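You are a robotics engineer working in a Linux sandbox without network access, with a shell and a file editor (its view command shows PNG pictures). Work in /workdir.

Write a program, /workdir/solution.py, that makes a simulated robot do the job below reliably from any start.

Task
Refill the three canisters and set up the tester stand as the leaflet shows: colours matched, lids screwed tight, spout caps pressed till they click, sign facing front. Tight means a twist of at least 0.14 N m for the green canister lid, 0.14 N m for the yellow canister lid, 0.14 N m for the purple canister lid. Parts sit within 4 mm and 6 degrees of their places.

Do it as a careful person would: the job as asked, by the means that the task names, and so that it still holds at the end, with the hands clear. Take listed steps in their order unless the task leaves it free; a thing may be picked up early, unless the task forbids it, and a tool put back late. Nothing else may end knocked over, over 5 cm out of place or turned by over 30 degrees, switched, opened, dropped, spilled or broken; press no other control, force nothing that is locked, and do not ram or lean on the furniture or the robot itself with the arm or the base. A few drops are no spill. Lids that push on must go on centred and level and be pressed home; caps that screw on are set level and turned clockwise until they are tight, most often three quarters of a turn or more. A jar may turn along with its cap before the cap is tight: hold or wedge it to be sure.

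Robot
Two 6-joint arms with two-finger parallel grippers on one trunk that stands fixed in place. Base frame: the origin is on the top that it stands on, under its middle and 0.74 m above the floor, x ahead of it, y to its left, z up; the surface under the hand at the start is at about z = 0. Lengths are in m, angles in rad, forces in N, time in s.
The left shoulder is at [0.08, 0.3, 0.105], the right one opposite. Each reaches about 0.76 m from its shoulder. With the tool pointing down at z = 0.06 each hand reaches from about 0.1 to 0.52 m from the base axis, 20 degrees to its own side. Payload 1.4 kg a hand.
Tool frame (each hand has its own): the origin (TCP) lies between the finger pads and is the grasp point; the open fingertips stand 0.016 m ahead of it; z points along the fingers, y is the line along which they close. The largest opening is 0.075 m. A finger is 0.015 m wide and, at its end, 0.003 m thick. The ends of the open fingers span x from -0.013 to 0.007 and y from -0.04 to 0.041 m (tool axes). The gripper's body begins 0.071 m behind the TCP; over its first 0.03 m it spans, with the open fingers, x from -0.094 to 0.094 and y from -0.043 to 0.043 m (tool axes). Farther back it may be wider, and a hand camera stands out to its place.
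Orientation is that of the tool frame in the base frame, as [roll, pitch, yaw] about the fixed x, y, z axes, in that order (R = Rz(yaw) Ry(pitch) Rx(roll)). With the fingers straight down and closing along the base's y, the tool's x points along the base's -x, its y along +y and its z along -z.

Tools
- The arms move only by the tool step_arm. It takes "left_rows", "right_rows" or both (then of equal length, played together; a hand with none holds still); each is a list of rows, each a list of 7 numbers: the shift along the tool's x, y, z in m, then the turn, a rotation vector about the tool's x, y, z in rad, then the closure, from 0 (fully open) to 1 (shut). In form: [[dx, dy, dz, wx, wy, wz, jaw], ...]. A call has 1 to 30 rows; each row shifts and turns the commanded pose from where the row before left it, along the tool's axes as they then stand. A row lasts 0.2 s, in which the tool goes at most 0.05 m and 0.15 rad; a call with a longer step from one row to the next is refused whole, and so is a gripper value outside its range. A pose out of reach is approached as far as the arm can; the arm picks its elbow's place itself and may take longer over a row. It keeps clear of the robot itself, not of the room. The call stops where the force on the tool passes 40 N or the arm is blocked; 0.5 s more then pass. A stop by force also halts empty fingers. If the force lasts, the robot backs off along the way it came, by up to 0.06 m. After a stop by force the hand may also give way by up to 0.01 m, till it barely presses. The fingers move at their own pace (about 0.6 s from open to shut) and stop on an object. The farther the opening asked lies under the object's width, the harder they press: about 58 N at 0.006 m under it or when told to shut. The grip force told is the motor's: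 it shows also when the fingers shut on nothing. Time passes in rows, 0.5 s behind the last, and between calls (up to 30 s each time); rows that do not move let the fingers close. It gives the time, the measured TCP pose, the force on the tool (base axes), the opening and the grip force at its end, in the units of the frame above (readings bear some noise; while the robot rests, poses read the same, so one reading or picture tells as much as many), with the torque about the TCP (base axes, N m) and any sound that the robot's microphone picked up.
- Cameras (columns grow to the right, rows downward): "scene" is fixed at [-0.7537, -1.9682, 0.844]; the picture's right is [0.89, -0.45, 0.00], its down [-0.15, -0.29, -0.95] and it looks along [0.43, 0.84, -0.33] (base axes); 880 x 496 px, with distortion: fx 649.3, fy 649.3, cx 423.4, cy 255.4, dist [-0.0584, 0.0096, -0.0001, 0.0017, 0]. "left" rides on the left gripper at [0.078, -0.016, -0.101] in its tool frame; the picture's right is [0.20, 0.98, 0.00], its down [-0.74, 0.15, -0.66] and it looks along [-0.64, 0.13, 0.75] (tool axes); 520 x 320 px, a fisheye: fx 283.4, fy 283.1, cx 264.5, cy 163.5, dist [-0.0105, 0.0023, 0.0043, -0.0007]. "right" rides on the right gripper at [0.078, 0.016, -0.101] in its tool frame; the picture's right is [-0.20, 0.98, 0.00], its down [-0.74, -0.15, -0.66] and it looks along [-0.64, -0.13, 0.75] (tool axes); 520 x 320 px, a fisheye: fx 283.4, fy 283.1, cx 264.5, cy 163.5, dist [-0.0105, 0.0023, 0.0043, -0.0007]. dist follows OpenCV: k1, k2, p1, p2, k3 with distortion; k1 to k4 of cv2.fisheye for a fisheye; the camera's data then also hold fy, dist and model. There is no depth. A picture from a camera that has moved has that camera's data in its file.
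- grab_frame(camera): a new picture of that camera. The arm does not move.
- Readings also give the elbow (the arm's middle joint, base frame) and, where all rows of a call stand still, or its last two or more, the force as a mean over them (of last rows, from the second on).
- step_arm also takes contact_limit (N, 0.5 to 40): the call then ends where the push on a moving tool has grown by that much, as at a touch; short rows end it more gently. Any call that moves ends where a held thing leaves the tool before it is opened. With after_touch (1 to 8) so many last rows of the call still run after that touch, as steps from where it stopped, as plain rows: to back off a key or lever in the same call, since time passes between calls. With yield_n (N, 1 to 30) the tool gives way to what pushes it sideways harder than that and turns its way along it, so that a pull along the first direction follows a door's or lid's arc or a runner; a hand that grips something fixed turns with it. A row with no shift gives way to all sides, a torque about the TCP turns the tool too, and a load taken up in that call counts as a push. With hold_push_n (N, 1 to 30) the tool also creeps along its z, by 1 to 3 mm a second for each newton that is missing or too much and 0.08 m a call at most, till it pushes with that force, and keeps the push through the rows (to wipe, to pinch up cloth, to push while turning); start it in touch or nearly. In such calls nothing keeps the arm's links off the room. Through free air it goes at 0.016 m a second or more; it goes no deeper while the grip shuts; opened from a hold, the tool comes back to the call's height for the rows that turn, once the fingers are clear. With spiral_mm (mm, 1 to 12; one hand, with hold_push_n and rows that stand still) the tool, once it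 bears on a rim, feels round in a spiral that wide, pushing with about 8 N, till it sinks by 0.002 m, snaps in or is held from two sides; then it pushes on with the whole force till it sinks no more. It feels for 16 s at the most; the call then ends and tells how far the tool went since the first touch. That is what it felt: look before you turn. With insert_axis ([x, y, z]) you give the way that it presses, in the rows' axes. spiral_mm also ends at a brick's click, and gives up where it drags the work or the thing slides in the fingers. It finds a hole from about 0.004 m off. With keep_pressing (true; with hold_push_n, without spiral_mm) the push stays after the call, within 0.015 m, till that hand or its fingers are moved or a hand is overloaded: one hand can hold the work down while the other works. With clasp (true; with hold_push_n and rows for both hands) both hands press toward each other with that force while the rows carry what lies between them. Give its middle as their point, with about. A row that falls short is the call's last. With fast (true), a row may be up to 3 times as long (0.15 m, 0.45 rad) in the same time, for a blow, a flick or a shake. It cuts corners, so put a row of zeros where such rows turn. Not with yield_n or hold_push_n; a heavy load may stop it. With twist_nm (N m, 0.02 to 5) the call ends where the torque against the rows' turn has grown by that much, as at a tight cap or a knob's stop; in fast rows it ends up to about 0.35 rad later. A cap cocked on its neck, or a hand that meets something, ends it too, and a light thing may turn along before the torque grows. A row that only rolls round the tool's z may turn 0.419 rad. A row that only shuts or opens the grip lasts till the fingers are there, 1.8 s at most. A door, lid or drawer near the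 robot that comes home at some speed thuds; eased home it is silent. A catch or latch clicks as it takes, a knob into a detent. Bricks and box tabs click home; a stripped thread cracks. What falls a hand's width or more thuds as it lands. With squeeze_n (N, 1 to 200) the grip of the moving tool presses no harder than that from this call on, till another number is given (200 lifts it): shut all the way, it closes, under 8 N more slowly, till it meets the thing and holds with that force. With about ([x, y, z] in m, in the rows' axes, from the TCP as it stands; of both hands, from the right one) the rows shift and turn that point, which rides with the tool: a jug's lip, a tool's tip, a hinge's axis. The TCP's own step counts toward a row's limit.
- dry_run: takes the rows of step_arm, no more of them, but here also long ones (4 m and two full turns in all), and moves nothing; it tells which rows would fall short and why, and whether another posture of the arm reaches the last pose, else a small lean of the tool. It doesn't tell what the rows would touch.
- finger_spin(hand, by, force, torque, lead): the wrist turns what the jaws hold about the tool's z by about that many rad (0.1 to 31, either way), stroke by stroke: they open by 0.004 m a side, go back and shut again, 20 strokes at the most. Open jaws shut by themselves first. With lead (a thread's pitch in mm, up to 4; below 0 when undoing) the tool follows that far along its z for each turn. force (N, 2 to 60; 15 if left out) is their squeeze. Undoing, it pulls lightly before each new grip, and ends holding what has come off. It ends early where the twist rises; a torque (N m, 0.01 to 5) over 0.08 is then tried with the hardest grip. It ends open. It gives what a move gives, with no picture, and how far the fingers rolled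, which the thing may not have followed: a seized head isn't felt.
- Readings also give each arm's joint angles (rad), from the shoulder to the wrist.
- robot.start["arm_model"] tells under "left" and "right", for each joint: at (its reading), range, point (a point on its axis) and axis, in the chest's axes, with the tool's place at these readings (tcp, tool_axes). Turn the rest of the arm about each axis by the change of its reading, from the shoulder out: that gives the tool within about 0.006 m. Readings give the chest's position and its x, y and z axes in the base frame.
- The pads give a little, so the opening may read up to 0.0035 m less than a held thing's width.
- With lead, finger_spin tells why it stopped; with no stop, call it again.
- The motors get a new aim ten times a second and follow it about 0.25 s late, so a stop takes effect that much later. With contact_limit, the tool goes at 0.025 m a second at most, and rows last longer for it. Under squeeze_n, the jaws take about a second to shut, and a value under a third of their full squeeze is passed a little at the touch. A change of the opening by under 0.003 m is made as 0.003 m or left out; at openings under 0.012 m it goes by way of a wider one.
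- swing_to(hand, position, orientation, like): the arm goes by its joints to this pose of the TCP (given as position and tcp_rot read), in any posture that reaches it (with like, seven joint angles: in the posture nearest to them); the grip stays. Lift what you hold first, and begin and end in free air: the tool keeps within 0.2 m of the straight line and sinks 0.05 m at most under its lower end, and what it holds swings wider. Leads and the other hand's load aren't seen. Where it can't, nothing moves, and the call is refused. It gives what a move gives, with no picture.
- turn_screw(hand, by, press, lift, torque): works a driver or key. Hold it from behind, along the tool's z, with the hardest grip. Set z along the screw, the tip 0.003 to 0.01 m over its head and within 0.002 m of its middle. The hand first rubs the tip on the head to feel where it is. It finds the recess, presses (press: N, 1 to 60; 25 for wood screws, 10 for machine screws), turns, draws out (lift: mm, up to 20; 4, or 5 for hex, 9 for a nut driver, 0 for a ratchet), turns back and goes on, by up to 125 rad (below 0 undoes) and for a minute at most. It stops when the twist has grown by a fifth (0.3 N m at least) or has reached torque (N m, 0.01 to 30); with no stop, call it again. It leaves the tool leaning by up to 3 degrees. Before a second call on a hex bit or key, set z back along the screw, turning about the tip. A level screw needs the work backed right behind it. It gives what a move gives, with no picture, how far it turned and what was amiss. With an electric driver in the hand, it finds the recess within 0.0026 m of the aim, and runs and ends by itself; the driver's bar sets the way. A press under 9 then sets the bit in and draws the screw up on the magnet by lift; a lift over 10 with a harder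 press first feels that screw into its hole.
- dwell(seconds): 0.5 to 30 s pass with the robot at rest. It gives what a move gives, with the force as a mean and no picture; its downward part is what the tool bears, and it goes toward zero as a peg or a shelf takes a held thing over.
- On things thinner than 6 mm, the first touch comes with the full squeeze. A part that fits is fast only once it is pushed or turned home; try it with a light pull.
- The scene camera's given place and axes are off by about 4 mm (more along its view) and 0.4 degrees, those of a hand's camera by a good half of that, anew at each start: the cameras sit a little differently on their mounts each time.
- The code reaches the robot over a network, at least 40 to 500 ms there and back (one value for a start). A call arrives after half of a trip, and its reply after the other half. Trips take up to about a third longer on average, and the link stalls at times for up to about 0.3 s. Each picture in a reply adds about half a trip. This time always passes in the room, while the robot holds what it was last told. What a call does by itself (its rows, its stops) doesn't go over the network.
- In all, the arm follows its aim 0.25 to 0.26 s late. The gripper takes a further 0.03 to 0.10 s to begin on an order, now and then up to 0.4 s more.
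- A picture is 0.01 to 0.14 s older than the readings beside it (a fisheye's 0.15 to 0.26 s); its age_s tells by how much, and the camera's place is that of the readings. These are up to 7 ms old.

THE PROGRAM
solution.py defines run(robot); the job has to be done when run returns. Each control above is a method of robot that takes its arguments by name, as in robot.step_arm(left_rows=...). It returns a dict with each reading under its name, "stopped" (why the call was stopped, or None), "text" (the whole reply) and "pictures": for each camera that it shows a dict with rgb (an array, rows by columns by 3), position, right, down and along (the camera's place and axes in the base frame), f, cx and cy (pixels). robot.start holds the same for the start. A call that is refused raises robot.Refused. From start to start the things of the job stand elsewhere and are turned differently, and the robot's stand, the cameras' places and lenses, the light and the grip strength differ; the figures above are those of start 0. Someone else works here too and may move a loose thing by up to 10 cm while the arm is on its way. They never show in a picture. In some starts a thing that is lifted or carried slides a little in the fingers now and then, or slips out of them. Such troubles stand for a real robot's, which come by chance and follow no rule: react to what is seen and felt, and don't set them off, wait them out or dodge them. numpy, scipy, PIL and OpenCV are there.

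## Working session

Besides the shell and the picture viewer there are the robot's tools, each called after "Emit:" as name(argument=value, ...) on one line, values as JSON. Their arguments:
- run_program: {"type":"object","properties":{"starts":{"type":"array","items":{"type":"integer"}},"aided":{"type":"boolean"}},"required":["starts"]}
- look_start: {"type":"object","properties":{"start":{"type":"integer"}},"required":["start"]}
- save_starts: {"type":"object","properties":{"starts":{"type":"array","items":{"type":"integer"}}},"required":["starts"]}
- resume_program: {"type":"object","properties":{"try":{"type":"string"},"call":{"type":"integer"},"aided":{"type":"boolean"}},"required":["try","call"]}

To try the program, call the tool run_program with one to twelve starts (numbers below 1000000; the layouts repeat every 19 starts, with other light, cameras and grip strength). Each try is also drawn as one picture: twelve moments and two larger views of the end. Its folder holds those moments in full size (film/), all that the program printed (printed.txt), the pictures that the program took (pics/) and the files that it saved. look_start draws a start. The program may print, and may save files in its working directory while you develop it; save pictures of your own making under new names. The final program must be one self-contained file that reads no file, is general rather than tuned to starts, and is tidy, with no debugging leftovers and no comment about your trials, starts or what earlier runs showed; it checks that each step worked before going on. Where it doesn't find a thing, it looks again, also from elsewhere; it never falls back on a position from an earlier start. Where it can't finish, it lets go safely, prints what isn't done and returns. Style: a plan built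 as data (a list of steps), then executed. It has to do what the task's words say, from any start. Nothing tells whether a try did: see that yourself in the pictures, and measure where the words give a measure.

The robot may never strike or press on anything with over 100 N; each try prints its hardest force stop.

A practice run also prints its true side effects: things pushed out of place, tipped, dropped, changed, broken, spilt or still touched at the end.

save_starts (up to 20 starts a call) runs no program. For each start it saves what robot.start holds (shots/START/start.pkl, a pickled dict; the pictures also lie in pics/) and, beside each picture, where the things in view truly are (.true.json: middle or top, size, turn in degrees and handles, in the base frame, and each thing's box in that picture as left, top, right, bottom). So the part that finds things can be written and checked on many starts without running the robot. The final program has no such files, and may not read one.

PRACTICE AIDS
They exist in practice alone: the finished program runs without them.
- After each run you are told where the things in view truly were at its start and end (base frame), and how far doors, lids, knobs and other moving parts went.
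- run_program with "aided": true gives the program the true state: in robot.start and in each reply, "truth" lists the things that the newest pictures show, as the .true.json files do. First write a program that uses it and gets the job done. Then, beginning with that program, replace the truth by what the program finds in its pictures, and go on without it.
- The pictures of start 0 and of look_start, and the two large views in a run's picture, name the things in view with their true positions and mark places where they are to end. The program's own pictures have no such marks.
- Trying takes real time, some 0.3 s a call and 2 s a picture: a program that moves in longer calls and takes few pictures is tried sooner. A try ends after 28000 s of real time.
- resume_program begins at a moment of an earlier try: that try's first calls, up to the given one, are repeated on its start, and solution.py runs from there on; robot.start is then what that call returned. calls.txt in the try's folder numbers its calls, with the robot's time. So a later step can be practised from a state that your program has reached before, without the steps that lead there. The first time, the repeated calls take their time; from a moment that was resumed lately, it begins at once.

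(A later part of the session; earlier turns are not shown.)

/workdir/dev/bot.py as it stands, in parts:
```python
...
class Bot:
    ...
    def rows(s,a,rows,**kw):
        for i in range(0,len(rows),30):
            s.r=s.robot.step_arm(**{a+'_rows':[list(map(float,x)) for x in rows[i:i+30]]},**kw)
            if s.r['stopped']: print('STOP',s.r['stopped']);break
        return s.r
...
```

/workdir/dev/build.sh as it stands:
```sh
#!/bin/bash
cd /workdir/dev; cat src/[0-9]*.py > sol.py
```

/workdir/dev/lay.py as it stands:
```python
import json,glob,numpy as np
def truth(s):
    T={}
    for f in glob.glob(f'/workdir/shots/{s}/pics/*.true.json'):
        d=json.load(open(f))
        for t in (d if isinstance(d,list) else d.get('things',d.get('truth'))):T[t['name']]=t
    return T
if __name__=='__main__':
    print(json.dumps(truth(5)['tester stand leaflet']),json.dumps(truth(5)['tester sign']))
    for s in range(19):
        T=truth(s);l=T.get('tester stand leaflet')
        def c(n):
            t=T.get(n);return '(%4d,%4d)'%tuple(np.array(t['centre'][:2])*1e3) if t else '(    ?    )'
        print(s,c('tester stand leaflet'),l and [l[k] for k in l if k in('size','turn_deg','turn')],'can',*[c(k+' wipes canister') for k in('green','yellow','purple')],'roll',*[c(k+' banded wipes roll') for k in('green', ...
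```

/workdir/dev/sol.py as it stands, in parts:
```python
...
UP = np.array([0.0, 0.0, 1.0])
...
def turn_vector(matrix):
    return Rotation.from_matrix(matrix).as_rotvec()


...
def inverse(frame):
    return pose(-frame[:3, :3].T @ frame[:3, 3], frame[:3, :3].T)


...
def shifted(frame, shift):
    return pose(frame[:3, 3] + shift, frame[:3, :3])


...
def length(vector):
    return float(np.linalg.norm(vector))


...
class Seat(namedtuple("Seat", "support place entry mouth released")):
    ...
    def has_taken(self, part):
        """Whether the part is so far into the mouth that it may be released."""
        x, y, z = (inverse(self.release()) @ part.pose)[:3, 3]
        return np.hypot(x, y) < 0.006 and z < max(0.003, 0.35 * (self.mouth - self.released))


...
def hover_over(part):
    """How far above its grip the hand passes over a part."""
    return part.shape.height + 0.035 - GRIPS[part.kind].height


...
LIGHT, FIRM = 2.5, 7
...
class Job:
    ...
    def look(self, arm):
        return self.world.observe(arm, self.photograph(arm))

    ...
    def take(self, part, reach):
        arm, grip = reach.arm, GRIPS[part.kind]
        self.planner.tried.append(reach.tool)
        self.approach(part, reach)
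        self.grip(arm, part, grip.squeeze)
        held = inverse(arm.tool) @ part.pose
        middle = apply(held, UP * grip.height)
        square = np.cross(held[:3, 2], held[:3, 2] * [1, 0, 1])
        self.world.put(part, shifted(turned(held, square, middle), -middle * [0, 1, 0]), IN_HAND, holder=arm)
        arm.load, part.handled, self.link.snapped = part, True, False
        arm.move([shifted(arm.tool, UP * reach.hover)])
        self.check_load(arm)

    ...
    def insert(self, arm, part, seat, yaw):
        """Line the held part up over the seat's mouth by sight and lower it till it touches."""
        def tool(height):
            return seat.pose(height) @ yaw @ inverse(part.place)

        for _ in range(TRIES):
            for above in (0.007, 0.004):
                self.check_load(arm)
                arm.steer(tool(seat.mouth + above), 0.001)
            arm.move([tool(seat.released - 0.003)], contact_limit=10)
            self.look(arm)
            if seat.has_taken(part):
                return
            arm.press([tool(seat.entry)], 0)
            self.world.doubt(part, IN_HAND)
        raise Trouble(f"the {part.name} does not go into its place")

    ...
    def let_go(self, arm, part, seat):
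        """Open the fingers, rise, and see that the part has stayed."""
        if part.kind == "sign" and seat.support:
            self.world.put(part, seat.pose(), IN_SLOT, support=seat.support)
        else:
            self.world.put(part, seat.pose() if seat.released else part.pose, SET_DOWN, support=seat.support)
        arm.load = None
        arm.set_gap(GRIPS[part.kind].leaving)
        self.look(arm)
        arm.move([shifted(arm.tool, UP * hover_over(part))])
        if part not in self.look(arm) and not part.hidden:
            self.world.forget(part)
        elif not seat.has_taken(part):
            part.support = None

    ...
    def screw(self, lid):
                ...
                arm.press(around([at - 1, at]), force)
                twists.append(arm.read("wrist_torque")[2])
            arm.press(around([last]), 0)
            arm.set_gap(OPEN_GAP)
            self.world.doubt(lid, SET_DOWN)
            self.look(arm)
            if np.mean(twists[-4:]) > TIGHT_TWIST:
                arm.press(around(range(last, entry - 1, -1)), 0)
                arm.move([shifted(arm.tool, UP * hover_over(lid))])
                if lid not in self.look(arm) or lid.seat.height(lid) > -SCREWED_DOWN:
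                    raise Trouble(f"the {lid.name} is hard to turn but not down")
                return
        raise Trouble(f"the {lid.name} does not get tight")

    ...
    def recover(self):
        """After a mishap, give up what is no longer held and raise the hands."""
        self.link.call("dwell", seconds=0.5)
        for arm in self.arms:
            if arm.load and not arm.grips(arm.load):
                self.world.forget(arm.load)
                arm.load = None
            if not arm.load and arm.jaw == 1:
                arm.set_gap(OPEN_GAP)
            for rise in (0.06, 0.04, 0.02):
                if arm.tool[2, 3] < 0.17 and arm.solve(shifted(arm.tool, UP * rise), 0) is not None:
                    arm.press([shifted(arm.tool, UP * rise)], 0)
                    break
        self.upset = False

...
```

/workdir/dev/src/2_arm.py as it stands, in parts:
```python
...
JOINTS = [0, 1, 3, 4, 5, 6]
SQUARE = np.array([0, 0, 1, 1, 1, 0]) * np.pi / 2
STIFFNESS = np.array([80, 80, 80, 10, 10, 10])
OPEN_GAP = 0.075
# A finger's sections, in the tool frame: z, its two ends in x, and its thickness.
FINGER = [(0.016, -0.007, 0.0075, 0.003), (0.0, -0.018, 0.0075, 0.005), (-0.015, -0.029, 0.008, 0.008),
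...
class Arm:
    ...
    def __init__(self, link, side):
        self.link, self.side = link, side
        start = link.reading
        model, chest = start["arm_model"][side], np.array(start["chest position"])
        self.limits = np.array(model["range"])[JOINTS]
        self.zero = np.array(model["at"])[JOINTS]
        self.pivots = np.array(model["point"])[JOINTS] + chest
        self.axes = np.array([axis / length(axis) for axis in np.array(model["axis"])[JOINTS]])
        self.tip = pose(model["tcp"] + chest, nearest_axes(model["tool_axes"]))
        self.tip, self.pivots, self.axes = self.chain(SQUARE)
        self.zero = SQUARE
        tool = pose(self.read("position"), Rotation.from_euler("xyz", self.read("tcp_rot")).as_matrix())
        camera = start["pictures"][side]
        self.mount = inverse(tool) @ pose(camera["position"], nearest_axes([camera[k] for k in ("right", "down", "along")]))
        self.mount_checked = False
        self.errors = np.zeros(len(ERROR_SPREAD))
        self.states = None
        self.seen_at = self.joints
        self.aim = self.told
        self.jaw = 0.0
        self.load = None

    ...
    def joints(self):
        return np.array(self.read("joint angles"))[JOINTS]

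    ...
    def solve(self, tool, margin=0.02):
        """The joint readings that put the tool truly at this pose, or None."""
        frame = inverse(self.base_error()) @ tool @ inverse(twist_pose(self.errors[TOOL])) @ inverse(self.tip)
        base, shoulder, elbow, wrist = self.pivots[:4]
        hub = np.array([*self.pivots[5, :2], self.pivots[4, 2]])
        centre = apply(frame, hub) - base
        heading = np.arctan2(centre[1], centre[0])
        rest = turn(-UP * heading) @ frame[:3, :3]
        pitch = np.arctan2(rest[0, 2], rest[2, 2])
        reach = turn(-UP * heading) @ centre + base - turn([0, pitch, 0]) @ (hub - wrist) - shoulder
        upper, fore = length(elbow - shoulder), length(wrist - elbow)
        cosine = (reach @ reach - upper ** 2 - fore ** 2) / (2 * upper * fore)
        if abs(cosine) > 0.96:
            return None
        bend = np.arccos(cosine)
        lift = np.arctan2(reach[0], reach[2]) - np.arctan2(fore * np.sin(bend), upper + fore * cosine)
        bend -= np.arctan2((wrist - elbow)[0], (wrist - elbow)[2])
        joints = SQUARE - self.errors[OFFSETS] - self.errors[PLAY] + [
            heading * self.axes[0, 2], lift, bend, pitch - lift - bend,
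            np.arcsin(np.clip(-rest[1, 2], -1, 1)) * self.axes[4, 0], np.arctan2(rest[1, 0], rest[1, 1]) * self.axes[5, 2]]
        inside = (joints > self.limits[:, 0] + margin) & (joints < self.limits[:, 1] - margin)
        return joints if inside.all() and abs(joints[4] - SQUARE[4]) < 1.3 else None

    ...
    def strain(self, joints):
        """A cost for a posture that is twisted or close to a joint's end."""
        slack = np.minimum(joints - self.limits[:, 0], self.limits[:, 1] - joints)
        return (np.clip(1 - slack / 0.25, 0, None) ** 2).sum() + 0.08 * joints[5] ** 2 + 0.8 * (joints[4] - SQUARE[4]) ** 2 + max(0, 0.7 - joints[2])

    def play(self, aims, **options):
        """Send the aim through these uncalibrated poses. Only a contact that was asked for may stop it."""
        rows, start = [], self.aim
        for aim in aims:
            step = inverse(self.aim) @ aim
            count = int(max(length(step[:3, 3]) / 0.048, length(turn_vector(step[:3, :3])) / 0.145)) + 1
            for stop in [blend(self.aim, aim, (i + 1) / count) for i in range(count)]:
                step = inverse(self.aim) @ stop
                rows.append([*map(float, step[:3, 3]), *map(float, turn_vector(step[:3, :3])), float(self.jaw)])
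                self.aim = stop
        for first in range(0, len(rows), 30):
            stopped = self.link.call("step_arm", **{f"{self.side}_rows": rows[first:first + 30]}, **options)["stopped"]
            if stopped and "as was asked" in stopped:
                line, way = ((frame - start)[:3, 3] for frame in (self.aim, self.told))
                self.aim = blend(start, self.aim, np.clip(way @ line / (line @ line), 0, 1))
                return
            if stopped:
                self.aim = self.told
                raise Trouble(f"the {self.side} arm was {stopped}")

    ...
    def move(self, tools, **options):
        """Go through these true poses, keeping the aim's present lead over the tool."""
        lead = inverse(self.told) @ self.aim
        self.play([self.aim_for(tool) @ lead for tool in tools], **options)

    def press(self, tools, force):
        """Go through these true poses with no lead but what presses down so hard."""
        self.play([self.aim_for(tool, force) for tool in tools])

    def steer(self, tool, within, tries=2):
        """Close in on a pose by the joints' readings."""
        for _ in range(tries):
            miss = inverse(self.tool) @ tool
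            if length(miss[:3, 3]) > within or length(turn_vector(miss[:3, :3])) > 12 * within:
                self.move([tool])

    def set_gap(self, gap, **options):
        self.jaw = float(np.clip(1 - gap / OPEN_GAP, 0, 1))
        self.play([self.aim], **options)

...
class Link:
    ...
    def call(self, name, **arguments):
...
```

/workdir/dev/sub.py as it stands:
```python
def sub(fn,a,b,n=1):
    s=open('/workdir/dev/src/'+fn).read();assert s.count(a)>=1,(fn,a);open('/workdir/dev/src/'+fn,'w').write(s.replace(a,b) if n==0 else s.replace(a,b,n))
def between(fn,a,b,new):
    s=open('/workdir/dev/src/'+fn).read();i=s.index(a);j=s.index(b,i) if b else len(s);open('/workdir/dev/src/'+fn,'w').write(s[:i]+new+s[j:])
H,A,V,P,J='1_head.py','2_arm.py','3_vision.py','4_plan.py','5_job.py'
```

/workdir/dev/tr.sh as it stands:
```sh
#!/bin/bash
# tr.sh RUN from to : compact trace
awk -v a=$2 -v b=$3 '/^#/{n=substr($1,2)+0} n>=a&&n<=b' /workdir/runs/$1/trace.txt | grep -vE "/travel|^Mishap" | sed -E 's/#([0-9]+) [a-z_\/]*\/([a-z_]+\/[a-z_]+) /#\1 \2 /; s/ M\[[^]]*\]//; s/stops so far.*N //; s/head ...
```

```bash
cd /workdir/dev; ./tr.sh 038_start31 103 124 220; echo; ./tr.sh 038_start34 135 165 220; echo;  ./tr.sh 038_start36 320 332 220;  ./tr.sh 038_start36 500 514 220
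```

```text
#103 recover/press 1 l p[ 322.3 -171.3 131.8] F[-4. 6. -2.] g66.5/0.0 
== place ['green roll'] after call 103 t=157
#106 look r d2.9/0.20 [grol yrol] true[0.426, -0.232, 0.051] tilt0
#107 approach/move 2 r p[ 408.9 -241.3  87.1] F[ 0. -1. 2.] g71.8/0.0 
#108 steer/move 1 r p[ 405.8 -239.2  78.7] F[ 0. -1. 2.] g71.8/0.0 
#109 steer/move 1 r p[ 405.8 -240.6  78.1] F[-1. 0. 0.] g71.8/0.0 
#110 look r d2.1/0.13 [pcan grol yrol] true[0.426, -0.232, 0.051] tilt0
#111 steer/move 1 r p[ 406.9 -239.5  78.5] F[4. 0. 0.] g71.8/0.1 
#112 steer/move 1 r p[ 406.7 -239.4  81.9] F[4. 0. 0.] g71.8/0.1 
#113 grip/set_gap 1 {'squeeze_n': 14} r p[ 406.6 -238.8  81.9] F[1. 0. 0.] g43.3/16.7 
#114 take/move 2 r p[ 406.9 -239.9 139. ] F[-1. 0. -3.] g43.3/17.3 
#115 look r d1.3/0.35 [pcan grol yrol] held[-1.2 -0.5 6.7] true[0.424, -0.231, 0.107] tilt1
!! TROUBLE the right arm was stopped in row 14 (right hand): the held thing left the tool; the commanded pose is now the measured one
#117 attempt/recover dwell {'seconds': 0.5} l p[318.4 319.8 397.9] F[-0. -0. 0.] g66.5/0.0 
#117 attempt/recover dwell {'seconds': 0.5} r p[321.6 -16.2 249.4] F[-0. -1. -1.] g0.0/0.0 
#118 recover/set_gap 1 r p[321.6 -16.2 249.4] F[ 0. -2. -1.] g74.9/0.0 
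#121 look l d1.3/0.52 [ sta plid gcan pcan prol gcap ycap]
#124 look r d1.9/0.17 [ sta ylid plid gcan ycan pcan gcap ycap rsig]

#135 look r d1.2/0.43 [ sta glid ylid plid gcan grol] true[0.161, 0.16, 0.051] tilt0
#138 look l d0.7/0.44 [ sta glid ylid plid gcan ycan grol prol rsig] true[0.161, 0.16, 0.051] tilt0
#139 approach/move 2 l p[143.7 162.8 86.5] F[ 0. -2. 2.] g72.0/0.0 
#140 steer/move 1 l p[146.4 162.3 81.5] F[ 0. -2. 1.] g72.0/0.0 
#141 look l d0.8/0.38 [ sta glid ylid plid ycan grol prol rsig] true[0.161, 0.16, 0.051] tilt0
#142 grip/set_gap 1 {'squeeze_n': 14} l p[145.7 162.4 81.3] F[-1. 0. 1.] g42.9/13.8 
#143 take/move 2 l p[144.4 164.1 138.4] F[-0. -0. 0.] g25.5/0.1 stopped in row 2 (left hand): the held thing left the tool; the commanded pose is now the measured one
!! TROUBLE the left arm was stopped in row 2 (left hand): the held thing left the tool; the commanded pose is now the measured one
#144 attempt/recover dwell {'seconds': 0.5} l p[144.6 164.2 138.4] F[ 1. -0. 1.] g5.1/0.0 
#144 attempt/recover dwell {'seconds': 0.5} r p[ 315.1 -320.4 388. ] F[ 1. 0. -0.] g58.1/0.1 
#145 recover/set_gap 1 l p[144.4 164.1 138.4] F[0. 0. 0.] g75.0/0.1 
#146 recover/press 2 l p[144.4 164.2 194.9] F[-0. 1. -4.] g75.0/0.0 
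#149 look r d1.3/0.39 [ sta ylid gcan ycan pcan ycap rsig grol] true[0.159, 0.167, 0.051] tilt0
#152 look l d0.9/0.59 [ sta glid ylid plid ycan pcan grol ycap rsig] true[0.159, 0.167, 0.051] tilt0
#153 approach/move 2 l p[142.6 169.7 87.4] F[ 1. -2. 2.] g72.0/0.1 
#154 steer/move 1 l p[144.7 166.3 82.3] F[-0. -0. 2.] g72.0/0.0 
#155 look l d0.7/0.17 [ sta glid plid ycan grol ycap rsig] true[0.159, 0.167, 0.051] tilt0
#156 grip/set_gap 1 {'squeeze_n': 14} l p[144.4 166.7 81.9] F[1. 1. 2.] g43.1/16.0 
#157 take/move 2 l p[143.9 168.1 137.9] F[2. 0. 0.] g35.3/0.1 stopped in row 2 (left hand): the held thing left the tool; the commanded pose is now the measured one
!! TROUBLE the left arm was stopped in row 2 (left hand): the held thing left the tool; the commanded pose is now the measured one
#158 attempt/recover dwell {'seconds': 0.5} l p[144.4 168.4 137.9] F[-0. -1. 0.] g17.3/0.0 
#158 attempt/recover dwell {'seconds': 0.5} r p[ 314.6 -317.3 381. ] F[-1. 0. 0.] g58.1/0.1 
#159 recover/set_gap 1 l p[144.1 168.3 137.9] F[ 0. 0. -1.] g74.5/0.0 
#160 recover/press 1 l p[143.7 169. 176.7] F[-1. 1. -2.] g74.5/0.1 
#163 look r d1.0/0.36 [ sta ylid gcan ycan pcan ycap rsig grol] true[0.16, 0.162, 0.051] tilt0

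#322 look l d0.7/0.23 [ sta glid plid] true[0.276, 0.227, 0.012] tilt0
#323 approach/move 2 l p[278.1 218.  20.1] F[-1. -0. 2.] g75.1/0.1 
#324 steer/move 1 l p[276.9 218.7 17.3] F[-0. 0. 1.] g75.1/0.1 
#325 look l d0.3/0.03 [ sta plid] true[0.276, 0.227, 0.012] tilt0
#326 grip/set_gap 1 {'squeeze_n': 20} l p[276.9 218.4 16.3] F[-1. 0. 2.] g60.9/16.3 
#327 take/move 2 l p[273.8 221.2 58.2] F[ 2. -1. -1.] g61.2/0.1 
!! TROUBLE the purple lid has slipped
#328 attempt/recover dwell {'seconds': 0.5} l p[274.4 221.  58.6] F[ 1. -1. -1.] g60.9/16.0 
#328 attempt/recover dwell {'seconds': 0.5} r p[ 311.4 -334.1 384.6] F[1. 2. 0.] g75.1/0.0 
#329 recover/press 2 l p[273. 220.4 112.7] F[-0. -0. -2.] g60.9/16.6 
#331 look l d0.4/0.09 [plid] held[-1.9 0.1 6.6] true[0.434, 0.151, 0.041] tilt0
#332 steer/move 1 l p[440.5 137.7 43.5] F[-2. 0. 0.] g60.9/16.1 
#500 press/press 1 r p[331.6 -81.9 135.9] F[ 0. 0. 19.] g0.0/1.3 heard: snap
#501 press/press 3 r p[330.9 -79.4 158.7] F[-4. -3. -2.] g0.0/1.5 
== place ['purple cap'] after call 501 t=797
#503 look r d0.2/0.20 [pcap] true[0.194, -0.405, 0.007] tilt0
#504 approach/move 2 r p[ 180.2 -411.9  22.8] F[-0. -0. 1.] g55.1/0.1 
#505 steer/move 1 r p[ 179. -408.9  17.6] F[-1. 2. 1.] g55.1/0.0 
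#506 look r d0.2/0.06 [pcap] true[0.194, -0.405, 0.007] tilt0
#507 grip/set_gap 1 {'squeeze_n': 14} r p[ 177.5 -407.7  16.5] F[ 1. -1. 2.] g32.3/15.6 
#508 take/move 1 r p[ 176.5 -406.1  49.6] F[ 0. 0. -1.] g32.3/0.0 
!! TROUBLE the purple cap has slipped
#509 attempt/recover dwell {'seconds': 0.5} l p[320.9 315.3 404.7] F[-0. -1. 0.] g74.8/0.1 
#509 attempt/recover dwell {'seconds': 0.5} r p[ 176.5 -406.3  51.5] F[-1. 1. -2.] g11.9/0.1 
#510 recover/set_gap 1 r p[ 176.6 -406.2  51.5] F[-0. 0. -1.] g74.8/0.1 
#511 recover/press 2 r p[ 175.3 -403.8 109.7] F[-1. 0. -2.] g74.8/0.1 
#513 look r d0.1/0.06 []
```

```bash
cd /workdir/dev; cat > st.py <<'E'
"""retry statistics: st.py RUNPREFIX..."""
import sys,glob,re,collections
C=collections.defaultdict(list)
for p in sys.argv[1:]:
  for f in sorted(glob.glob(f'/workdir/runs/{p}*/trace.txt')):
    kind=None;n=0;rows=[]
    for l in open(f):
        m=re.match(r"== (\w+) \[(.*)\]",l)
        if m:
            kind=m[1]+' '+(m[2].strip("'").split(' ')[-1]);C[kind].append([f.split('/')[-2],0])
        elif ('insert/move' in l and 'contact_limit' in l) or 'square_up/move' in l or 'screw/grip' in l or 'traighten/grip' in l: C[kind][-1][1]+=1
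for k,v in C.items(): print(k,sorted(collections.Counter(x[1] for x in v).items()),[x for x in v if x[1]>(4 if 'screw' in k else 2)])
E
python st.py 026 038; ./tr.sh 038_start37 44 62 200
```

```text
survey  [(0, 14)] []
place canister [(1, 41), (2, 1)] []
place roll [(0, 2), (1, 34), (2, 2)] []
place lid [(1, 20), (2, 14), (3, 2)] [['038_start36', 3], ['038_start37', 3]]
screw lid [(3, 35), (4, 1)] []
place cap [(1, 28), (2, 5), (3, 1), (16, 1)] [['038_start33', 16], ['038_start36', 3]]
press cap [(0, 34)] []
place sign [(0, 6), (1, 5)] []
straighten sign [(0, 8), (1, 3)] []
stand_back  [(0, 11)] []
#44 look r d0.1/0.02 []
#46 look r d4.2/0.32 [ sta grol yrol gcap pcap rsig]
== place ['green canister'] after call 47 t=97
#49 look l d1.0/0.17 [ycan pcan gcan] true[0.395, 0.509, 0.05] tilt0
!! TROUBLE the green canister is not where it was
#50 attempt/recover dwell {'seconds': 0.5} l p[402.5 433.4 146. ] F[-3. -1. -3.] g75.1/0.0 
#50 attempt/recover dwell {'seconds': 0.5} r p[ 311.5 -327.5 394.8] F[ 0. 1. -2.] g75.1/0.1 
#51 recover/press 1 l p[405.4 432.6 188.2] F[-5. -1. -4.] g75.1/0.1 
#53 look l d0.8/0.38 [glid ycan] true[0.392, 0.533, 0.05] tilt0
!! TROUBLE the green canister is not where it was
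#54 attempt/recover dwell {'seconds': 0.5} l p[400.5 458.9 141.5] F[3. 1. 1.] g75.1/0.2 
#54 attempt/recover dwell {'seconds': 0.5} r p[ 311.5 -327.5 394.8] F[-1. 2. -2.] g75.1/0.0 
#55 recover/press 1 l p[399.8 457.4 163.2] F[-5. -2. -3.] g75.1/0.0 
#57 look l d0.9/0.71 [glid plid ycan pcan gcan] true[0.392, 0.533, 0.05] tilt0
#59 look l d1.2/0.40 [gcan ycan] true[0.392, 0.533, 0.05] tilt0
#60 approach/move 2 l p[393.5 530.6 91.4] F[2. 1. 1.] g75.1/0.1 
#61 steer/move 1 l p[387.4 526.6 81.5] F[ 1. -0. 1.] g75.1/0.1 
#62 look l d0.7/0.13 [gcan ycan] true[0.392, 0.533, 0.05] tilt0
```

```bash
cd /workdir/dev; for r in 038_start36 038_start37 038_start35; do awk '/^== place .*lid/{p=1} /^== screw/{p=0} p' ../runs/$r/trace.txt | grep -E "^==|insert|seat\[" | grep -vE "travel" | sed -E 's/#([0-9]+) [a-z_\/]*\/([a-z_]+\/[a-z_]+) /#\1 \2 /; s/ M\[[^]]*\]//; s/ d[0-9.\/]+ \[[^]]*\]//; s/ g[0-9.]+\/[0-9.]+//; s/held\[[^]]*\]//' | cut -c1-120; done | head -120
```

```text
== place ['green lid'] after call 166 t=274
#177 look l seat[-0.4 2.8 26. ] tilt[-0.8 -0.8]  true[0.338, 0.027, 0.136] tilt1
#178 steer/move 1 l p[333.5 18. 130.5] F[0. 0. 1.] 
#179 steer/move 1 l p[334.6 16.4 127.9] F[ 2. -1. 1.] 
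#180 look l seat[ 0.4 0.4 13.7] tilt[0.4 0.3]  true[0.336, 0.025, 0.124] tilt0
#181 steer/move 1 l p[334.6 15.5 126.4] F[2. 0. 1.] 
#182 insert/move 1 {'contact_limit': 10} l p[335.2 13.8 114.6] F[ 2. -0. 2.] 
#183 look l seat[ 2. -0.3 0.2] tilt[-0.5 -0.2]  true[0.336, 0.023, 0.11] tilt3
#185 look l seat[ 0.6 0.8 -0.5] tilt[-0.4 0.2] true[0.337, 0.025, 0.109] tilt0
#187 look l seat[ 0.5 0.7 -0.6] tilt[-0.4 0.2] true[0.337, 0.025, 0.109] tilt0
== place ['yellow lid'] after call 241 t=391
#251 look r seat[-1.3 2.9 21.8] tilt[-0.4 0.1]  true[0.337, -0.068, 0.131] tilt0
#252 steer/move 1 r p[328.4 -82.1 129.5] F[-2. 0. -1.] 
#253 steer/move 1 r p[327.8 -82.5 129.5] F[-1. -1. -1.] 
#254 look r seat[ 0. -0.6 15.4] tilt[-0.1 0.1]  true[0.335, -0.071, 0.125] tilt0
#255 steer/move 1 r p[328.8 -80.4 130. ] F[ 0. 0. -1.] 
#256 steer/move 1 r p[327.5 -81.3 128.2] F[2. 3. 2.] 
#257 insert/move 1 {'contact_limit': 10} r p[328. -81.6 115. ] F[3. 3. 3.] 
#258 look r seat[-0.1 0.1 -0.4] tilt[ 0.1 -0. ]  true[0.336, -0.07, 0.109] tilt0
#260 look r seat[-0.1 0.3 -0.7] tilt[0.1 0.1] true[0.336, -0.07, 0.109] tilt0
#262 look r seat[-0.2 0.3 -0.5] tilt[ 0. -0.] true[0.336, -0.07, 0.109] tilt0
== place ['purple lid'] after call 319 t=518
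#332 steer/move 1 l p[440.5 137.7 43.5] F[-2. 0. 0.] 
#333 steer/move 1 l p[440.2 139.  40. ] F[-2. 2. 1.] 
#335 steer/move 1 l p[438.9 138.9 38.6] F[ 2. -1. 1.] 
#336 insert/move 1 {'contact_limit': 10} l p[438.7 139.  17. ] F[-2. 0. 0.] 
#353 steer/move 1 l p[158.7 161.  41.1] F[ 1. -1. -1.] 
#355 steer/move 1 l p[158.2 160.5 38.1] F[ 1. -1. 1.] 
#356 steer/move 1 l p[157.6 160.8 37.4] F[0. 1. 0.] 
#357 insert/move 1 {'contact_limit': 10} l p[159.6 159.6 15.7] F[0. 1. 4.] 
#373 look r seat[ 2.2 2.6 30.8] tilt[-1.3 -1.3]  true[0.338, -0.164, 0.14] tilt2
#374 steer/move 1 r p[ 323.6 -175.8 129.9] F[-2. -1. 0.] 
#375 steer/move 1 r p[ 325.5 -174.2 127.6] F[2. 1. 0.] 
#376 look r seat[ 0. -0.1 12.8] tilt[0.4 0.5]  true[0.335, -0.165, 0.123] tilt1
#377 insert/move 1 {'contact_limit': 10} r p[ 326.3 -174.5 113.1] F[2. 0. 4.] 
#378 look r seat[ 0.2 -0.1 -0.9] tilt[0.3 0.4]  true[0.335, -0.165, 0.109] tilt0
#380 look r seat[-0.1 -0.5 -0.4] tilt[0.2 0.1] true[0.335, -0.165, 0.109] tilt0
#382 look r seat[-0.2 -0.6 -0.2] tilt[0.3 0.2] true[0.335, -0.165, 0.109] tilt0
== place ['green lid'] after call 189 t=280
#199 look l seat[ 2.8 4.7 27. ] tilt[-1.1 -1.2]  true[0.339, 0.226, 0.135] tilt1
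#200 steer/move 1 l p[328.8 222.3 127.9] F[-0. 1. 1.] 
#201 steer/move 1 l p[329.6 222. 127.4] F[-2. 0. -2.] 
#202 look l seat[-1.9 -2.4 13. ] tilt[0.7 0.7]  true[0.332, 0.224, 0.122] tilt1
#203 steer/move 1 l p[332.1 221.4 126.4] F[1. 0. 2.] 
#204 insert/move 1 {'contact_limit': 10} l p[331.9 220.8 122. ] F[ 3. -0. 9.] 
#205 look l seat[ 1. -0.2 8.4] tilt[-0.9 -0.5]  true[0.335, 0.224, 0.118] tilt1
#206 insert/press 1 l p[328.1 221.7 135.4] F[-4. 0. -4.] 
#207 look l seat[-2. -2.3 20.6] tilt[0.5 0.4]  true[0.332, 0.224, 0.131] tilt1
#208 steer/move 1 l p[334.3 221.8 134.2] F[ 2. -1. 2.] 
#209 steer/move 1 l p[331.6 221.9 127.5] F[ 2. -1. 1.] 
#210 look l seat[ 0.4 -0.1 14.7] tilt[0.1 0.2]  true[0.335, 0.224, 0.124] tilt0
#211 steer/move 1 l p[332.1 221.4 125.2] F[ 1. -1. 1.] 
#212 steer/move 1 l p[332.2 221.4 124.2] F[ 5. -1. 0.] 
#213 insert/move 1 {'contact_limit': 10} l p[332.3 221.7 113.2] F[ 2. -0. 3.] 
#214 look l seat[ 0.  0.3 -0.7] tilt[ 0.1 -0.1]  true[0.335, 0.225, 0.109] tilt0
#216 look l seat[ 0.6 0.6 -0.7] tilt[ 0.3 -0.3] true[0.336, 0.224, 0.109] tilt0
#218 look l seat[ 0.5 0.5 -0.6] tilt[ 0.4 -0.2] true[0.336, 0.224, 0.109] tilt0
== place ['yellow lid'] after call 277 t=397
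#287 look l seat[ 3.3 -0.3 25.9] tilt[-1.2 -0.1]  true[0.338, 0.129, 0.135] tilt1
#288 steer/move 1 l p[331.1 130.3 126. ] F[ 2. -1. 2.] 
#289 steer/move 1 l p[332.1 129.2 126.3] F[ 2. -1. 1.] 
#290 look l seat[-2.7 0.6 12.5] tilt[0.9 0. ]  true[0.334, 0.13, 0.122] tilt1
#291 steer/move 1 l p[332.8 128.8 126.1] F[-0. 0. -0.] 
#292 insert/move 1 {'contact_limit': 10} l p[333.2 128.5 121.8] F[ 2. -1. 8.] 
#293 look l seat[ 0.8 -0.9 8.1] tilt[-1.2 0.2]  true[0.336, 0.129, 0.118] tilt1
#294 insert/press 1 l p[330. 129.2 134.8] F[-4. 1. -2.] 
#295 look l seat[-3.8 -0.2 19.2] tilt[ 0.7 -0.6]  true[0.332, 0.131, 0.131] tilt0
#296 steer/move 1 l p[332.8 128.8 131.4] F[-1. -0. 1.] 
#297 steer/move 1 l p[336.2 127.9 128.9] F[ 3. -2. 2.] 
#298 look l seat[ 3.6 -0.4 17. ] tilt[-0.7 -0. ]  true[0.339, 0.129, 0.127] tilt1
#299 steer/move 1 l p[332.7 129.5 123.8] F[-2. 0. -2.] 
#300 steer/move 1 l p[333. 129.7 123.9] F[-1. -1. 1.] 
#301 insert/move 1 {'contact_limit': 10} l p[334.5 128.2 112.7] F[ 2. -2. 2.] 
#302 look l seat[ 0.4 -0.1 -0.9] tilt[0. 0.3]  true[0.336, 0.13, 0.109] tilt1
#304 look l seat[ 0.4 -1.2 -0.4] tilt[0.1 0.1] true[0.336, 0.129, 0.109] tilt0
#306 look l seat[ 0.5 -1.2 -0.3] tilt[0.1 0. ] true[0.336, 0.129, 0.109] tilt0
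== place ['purple lid'] after call 361 t=503
#371 look l seat[-2.2 3.1 21.7] tilt[0. 0.]  true[0.336, 0.039, 0.129] tilt0
#372 steer/move 1 l p[331.6 34.6 133.1] F[-0. 0. 2.] 
#373 steer/move 1 l p[330.5 35.4 130.6] F[ 1. -0. 0.] 
#374 look l seat[-0. -1.7 14.4] tilt[0.3 0.1]  true[0.334, 0.034, 0.124] tilt0
#375 steer/move 1 l p[331.5 36.8 123.3] F[ 2. -2. 4.] 
#376 steer/move 1 l p[330.8 37.4 122.8] F[-1. 1. -1.] 
#377 insert/move 1 {'contact_limit': 10} l p[331.6 37.7 122.9] F[ 2. -2. 6.] 
#378 look l seat[ 0.3 -1.  8.2] tilt[-1. -0.]  true[0.335, 0.034, 0.118] tilt1
#379 insert/press 1 l p[329.3 37.6 135.9] F[-1. 1. -1.] 
#380 look l seat[-1.7 -0.9 21.1] tilt[0. 0.2]  true[0.334, 0.036, 0.13] tilt0
#381 steer/move 1 l p[332.5 35.4 133.8] F[ 0. -0. 1.] 
#382 steer/move 1 l p[332.6 36.1 130. ] F[-1. 0. 0.] 
#383 look l seat[ 1.5 -0.3 15.7] tilt[-0.2 0.1]  true[0.336, 0.034, 0.125] tilt0
#384 steer/move 1 l p[330.8 36.4 127.7] F[ 2. -2. 2.] 
#385 insert/move 1 {'contact_limit': 10} l p[331.5 38.7 115.1] F[ 2. -0. 2.] 
#386 look l seat[1.3 2.1 4.6] tilt[-1.6 -0.7]  true[0.335, 0.037, 0.109] tilt2
#387 insert/press 1 l p[332.3 35.7 133. ] F[-3. 2. -4.] 
#388 look l seat[-0.2 0. 13. ] tilt[0. 0.1]  true[0.335, 0.036, 0.123] tilt0
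#389 steer/move 1 l p[331.5 37.4 131.9] F[-3. 2. -3.] 
#390 steer/move 1 l p[330.9 36.8 131.9] F[-1. 2. -1.] 
#391 look l seat[-0.2 -0.1 17.7] tilt[-0.2 0.1]  true[0.335, 0.036, 0.127] tilt0
#392 steer/move 1 l p[330.8 36.5 129.9] F[ 2. -0. 1.] 
#393 steer/move 1 l p[331.8 37.7 125.4] F[ 2. -1. 0.] 
#394 insert/move 1 {'contact_limit': 10} l p[331.2 36.3 114.8] F[ 1. -1. 1.] 
#395 look l seat[ 0.1 0.1 -0.4] tilt[0.1 0.1]  true[0.336, 0.035, 0.109] tilt0
#397 look l seat[-0.4 -0. -0.5] tilt[-0.1 -0.2] true[0.335, 0.036, 0.109] tilt0
#399 look l seat[-0.4 -0.1 -0.4] tilt[ 0. -0.1] true[0.335, 0.036, 0.109] tilt0
== place ['green lid'] after call 182 t=262
#195 look l seat[ 1.8 1.4 28.2] tilt[-1.5 -0.4]  true[0.337, 0.175, 0.137] tilt1
#196 steer/move 1 l p[334.8 170.5 127.6] F[-2. 0. 0.] 
#197 steer/move 1 l p[336.5 168.9 126.8] F[2. 0. 1.] 
#198 look l seat[-1.7 -0.7 11.9] tilt[1. 0.2]  true[0.335, 0.175, 0.121] tilt1
#199 steer/move 1 l p[335.7 168.3 121.1] F[ 3. -1. 0.] 
#200 steer/move 1 l p[334.7 168.7 121.8] F[ 1. -1. -1.] 
#201 insert/move 1 {'contact_limit': 10} l p[336.1 168.1 121.2] F[3. 0. 7.] 
#202 look l seat[ 1.2 -0.8 8.4] tilt[-1.1 -0.1]  true[0.336, 0.174, 0.118] tilt1
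#203 insert/press 1 l p[331.1 169. 132.5] F[-3. 1. -2.] 
#204 look l seat[-4.5 -2.3 17.5] tilt[0.7 0.3]  true[0.331, 0.175, 0.129] tilt1
#205 steer/move 1 l p[334.8 168.5 129.9] F[-3. 1. -1.] 
#206 steer/move 1 l p[337.3 167.7 129.6] F[-2. -0. -1.] 
#207 look l seat[ 1.1 -0.5 17.3] tilt[-0.3 0. ]  true[0.337, 0.174, 0.127] tilt0
#208 steer/move 1 l p[339.3 167.2 129.3] F[0. 0. 1.] 
#209 steer/move 1 l p[337.1 168.9 124.8] F[ 1. -0. 2.] 
```

```bash
cd /workdir/dev; grep -h "out of reach" ../runs/025_start8/trace.txt | cut -c1-300; cat > e2.py <<'E'
from sub import *
sub(A,'''OPEN_GAP = 0.075
''','''LEAST_BEND = 0.56
OPEN_GAP = 0.075
''')
sub(A,'''        self.limits = np.array(model["range"])[JOINTS]
''','''        self.limits = np.array(model["range"])[JOINTS]
        self.limits[2, 0] = LEAST_BEND
''')
sub(A,"if abs(cosine) > 0.96:","if abs(cosine) > 0.98:")
sub(A," + 0.8 * (joints[4] - SQUARE[4]) ** 2 + max(0, 0.7 - joints[2])"," + 0.8 * (joints[4] - SQUARE[4]) ** 2")
sub(A,'''            stopped = self.link.call("step_arm", **{f"{self.side}_rows": rows[first:first + 30]}, **options)["stopped"]
''','''            reply = self.link.call("step_arm", **{f"{self.side}_rows": rows[first:first + 30]}, **options)
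            stopped = reply["stopped"] or "out of reach" in reply["text"] and "stopped at the end of its reach"
''')
sub(A,'''    def set_gap(''','''    def rise(self, height):
        """Go straight up. At the end of its reach the arm also draws back, or rises less."""
        tool = self.tool
        inward = (self.pivots[0] - tool[:3, 3]) * [1, 1, 0]
        for up, back in itertools.product((1, 0.7, 0.4), (0, 0.3, 0.6)):
            goal = shifted(tool, height * (up * UP + back * inward / length(inward)))
            if self.solve(goal, 0.04) is not None:
                return self.move([goal])

    def set_gap(''')
sub(A,'''    def steer(self, tool, within, tries=2):
        """Close in on a pose by the joints' readings."""
        for _ in range(tries):
            miss = inverse(self.tool) @ tool
            if length(miss[:3, 3]) > within or length(turn_vector(miss[:3, :3])) > 12 * within:
                self.move([tool])
''','''    def steer(self, tool, within, slack=0.0):
        """Close in on a pose by the joints' readings. The tool may stay too low by the slack."""
        for _ in range(2):
            goal = shifted(tool, UP * np.clip((self.tool - tool)[2, 3], -slack, 0))
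            miss = inverse(self.tool) @ goal
            if length(miss[:3, 3]) > within or length(turn_vector(miss[:3, :3])) > 12 * within:
                self.move([goal])
''')
sub(J,'''                arm.steer(tool(seat.mouth + above), 0.001)
            arm.move([tool(seat.released - 0.003)], contact_limit=10)
            self.look(arm)
''','''                arm.steer(tool(seat.mouth + above), 0.001, above - 0.0015)
            arm.move([tool(seat.released - 0.003)], contact_limit=10)
            self.look(arm)
            if not seat.has_taken(part):
                arm.press([tool(seat.released)], FIRM)
                self.look(arm)
''')
sub(J,"        arm.move([shifted(arm.tool, UP * reach.hover)])\n","        arm.rise(reach.hover)\n")
sub(J,"        arm.move([shifted(arm.tool, UP * hover_over(part))])\n","        arm.rise(hover_over(part))\n")
sub(J,"                arm.move([shifted(arm.tool, UP * hover_over(lid))])\n","                arm.rise(hover_over(lid))\n")
sub(J,'''            for rise in (0.06, 0.04, 0.02):
                if arm.tool[2, 3] < 0.17 and arm.solve(shifted(arm.tool, UP * rise), 0) is not None:
                    arm.press([shifted(arm.tool, UP * rise)], 0)
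                    break
''','''            if arm.tool[2, 3] < 0.17 or arm.joints[2] < LEAST_BEND:
                arm.play([arm.told])
                arm.rise(0.06)
''')
E
python e2.py && ./build.sh; cat tplan.py | head -40
```

```text
#356 e/attempt/recover/move 1 l p[262.9 297.7 156. ] F[-1. 1. -2.] M[0.03, -0.07, -0.02] g61.0/16.5 left hand out of reach, approached as far as the arm can: row 1 (row 1: joint 4 at its end (1 is at the shoulder); short by 0.003 m and 0.0 rad)
from dbg import *
import lay,sys
SY={1:-.17,2:-.17,10:-.17,0:-.07,3:-.07,12:-.07,13:-.07,17:-.07,15:-.02,6:.08,16:.08,18:.13,7:.33}
def make(s):
    st=pickle.load(open(f'../shots/{s}/start.pkl','rb'));J=S.Job(FakeRobot(st));W=J.world;T=lay.truth(s);sy=SY.get(s,.03)
    W.stand.place=S.pose([.336,sy,0]);G=S.GRID
    lf=T.get('tester stand leaflet',{'centre':[.59,sy]})['centre']
    W.votes[:]=1;W.votes[(G[...,1]>sy+.6)|((G[...,0]>lf[0]-.097)&(abs(G[...,1]-lf[1])<.21))]=-1
    for p in W.parts[1:]:
        t=T.get(tname(p))
        if t is None:t={'centre':[.19,sy,0],'yaw':-90} if p.kind=='sign' else {'centre':[.16,sy-.42,0]}
        p.place=S.pose([*t['centre'][:2],.005 if p.kind=='sign' else 0],S.turn(S.UP*np.radians(t['yaw']+90)) if p.kind=='sign' else np.eye(3))
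    W.block.place=S.shifted(W.sign.place,-S.UP*.005)
    return J
def setq(J,a,q): J.link.reading[a.side+'_joint angles']=list(np.insert(q,2,0))
def hl(t): return '%4d/%3d'%(np.degrees(np.arctan2(t[0,1],t[1,1])*-1),np.degrees(np.arcsin(-t[2,0])))
if __name__=='__main__':
  for s in map(int,sys.argv[1:]):
    J=make(s);W=J.world;P=J.planner;print('layout',s);t0=time.time()
    for kind in('canister','roll','lid','cap','sign'):
      out=[]
      for c in (S.COLOURS if kind!='sign' else [None]):
        p=W.part(kind,c)
        try:
          while p.support is None:
            for a in J.arms:setq(J,a,S.TUCKED+[-.1,0,0,0,0,0])
            r,seat=P.first_leg(p,p.seat);a=r.arm;held=S.inverse(r.tool)@p.pose
            l=P.to_leave(a,p,held,seat);q=a.solve(S.shifted(r.tool,S.UP*r.hover));n1=len(P.route(a,q));setq(J,a,q)
            p.place,p.holder,a.load=held,a,p
            q=a.solve(S.shifted(l.tool,S.UP*l.hover));n2=len(P.route(a,q))
            p.place,p.holder,a.load,p.support=seat.pose(),None,None,seat.support
            out.append(f"{a.side[0]} {hl(r.tool)}>{hl(l.tool)[:4]} c{r.cost:.1f} {n1}/{n2}"+(' RELAY' if not seat.support else ''))
        except S.Trouble as e:
          out.append('FAIL '+str(e));seat=p.seat;p.place,p.holder,a.load,p.support=seat.pose(),None,None,seat.support
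      print('  ',kind[:4],' | '.join(out))
    print('   t',round(time.time()-t0,1))
```

```bash
cd /workdir/dev; (python tplan.py 0 1 2 3 4 5 6 7 8 9 > /tmp/p1.txt &  python tplan.py 10 11 12 13 14 15 16 17 18 > /tmp/p2.txt; wait); cat /tmp/p1.txt /tmp/p2.txt | grep -E "layout|RELAY|FAIL|c[5-9]\.|c1[0-9]" | cut -c1-220
```

```text
layout 0
   lid l   14/-10>-149 c2.5 14/28 | r   75/ 10>  45 c2.1 28/16 | l  -14/  0> -59 c0.0 12/11 RELAY | r   29/  0>  74 c1.7 28/27
   sign r   90/ 10>  90 c10.0 20/11
layout 1
   lid l    0/  0> -29 c0.0 12/15 RELAY | r  165/-10> -75 c3.0 28/35 | r   29/  0>  74 c1.6 21/19 | r -180/-10> 105 c2.9 29/23
   sign r  119/ 10>  90 c10.2 19/12
layout 2
   lid l  -14/  0> -44 c0.0 12/9 RELAY | r   75/ 10>  45 c2.1 26/14 | r   75/  0> -30 c1.6 22/20 | r -180/-10> 105 c2.9 29/23
   sign l -117/ 29> -90 c15.5 27/12
layout 3
   lid l   45/ 10> -45 c2.1 14/27 | r -180/-10> -74 c3.0 32/36 | l    0/  0> -14 c0.1 12/29 RELAY | r   59/  0>  74 c1.6 19/17
   sign l  -82/ 10> -90 c10.0 20/13
layout 4
   lid l   59/  0>-105 c1.7 15/26 | l  -59/ 10> -45 c2.1 15/22 | l  -14/  0> -44 c0.0 12/20 RELAY | r   75/ 10>  45 c2.1 28/17
   sign l  -72/ 10> -90 c10.0 21/13
layout 5
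   lid l   14/  0>-105 c1.7 14/20 | l    0/ 10> -45 c2.1 15/22 | l    0/  0> -29 c0.1 11/41 RELAY | r   59/  0> 135 c1.9 19/21
   sign r   80/ 10>  90 c10.0 22/9
layout 6
   roll r    0/ 20>  59 c0.5 13/27 RELAY | l -135/ 29> -29 c2.5 23/20 | r   14/ 29>  59 c2.3 11/20 | r   75/ 20>  45 c2.0 20/14
   sign l  -73/ 10> -89 c10.1 17/13
layout 7
   sign l   91/  9>  90 c10.3 15/17
layout 8
   lid l   29/  0>-105 c1.7 12/21 | l   14/  0>  59 c2.1 15/23 | l    0/  0> -75 c0.0 11/29 RELAY | r   75/  0> -59 c1.9 21/19
   sign l  -52/  9> -90 c10.0 18/15
layout 9
   lid l   14/  0>-105 c1.7 13/20 | l    0/ 10> -45 c2.1 12/20 | l   14/  0> -60 c1.0 15/36 RELAY | r   59/  0> -59 c1.9 20/20
   sign r   79/ 10>  90 c9.9 22/9
layout 10
   sign r   87/ 10>  90 c10.0 19/13
layout 11
   lid l   59/  0>  45 c1.7 14/22 | l    0/  0>-150 c2.1 12/26 | l   14/  0> -75 c0.0 11/33 RELAY | r   75/  0> -59 c1.9 20/20
   sign l  -87/ 10> -90 c10.0 18/13
layout 12
   sign r   61/ 10>  90 c10.0 17/13
layout 13
   sign l  -99/  9> -90 c10.0 22/9
layout 14
   roll r  -29/ 20>  75 c1.7 13/34 RELAY | l -105/ 19> -30 c2.5 22/14 | r    0/ 29>  45 c2.3 9/19 | r    0/ 20>  45 c1.9 15/13
   lid l   29/  0>-105 c1.7 13/22 | l  -45/ 10> -45 c2.1 13/21 | l   14/  0> -75 c0.0 11/33 RELAY | r   45/  0> -60 c2.0 23/29
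   sign r   89/  9>  90 c10.0 25/10
layout 15
   roll r  -14/ 20>  90 c1.9 14/33 RELAY | l  -29/ 20> -44 c2.0 19/18 | r  -14/ 20>  45 c2.0 12/17 | r   29/ 20>  29 c1.9 16/14
   lid l   14/  0>  59 c1.9 13/22 | l    0/ 10> -45 c2.4 14/23 | l    0/  0> -14 c0.0 12/19 RELAY | r  -29/-10> -74 c2.8 28/21
   sign l  -86/ 10> -90 c10.0 20/10
layout 16
   sign l  -82/ 10> -90 c10.0 20/11
layout 17
   lid l    0/ 10> -45 c2.1 11/21 | r  165/-10> -75 c3.4 30/38 | l  -14/  0> -44 c0.0 12/6 RELAY | r -180/-10> -74 c2.8 32/39
   sign r   87/ 10>  90 c10.0 21/11
layout 18
   roll r   14/  0>  29 c0.2 10/8 RELAY | l  -59/ 29> -15 c2.3 20/20 | r   14/ 38>  59 c2.6 12/15 | l -135/ 20> -45 c2.2 24/15
   sign l  -98/ 10> -90 c10.0 20/14
```

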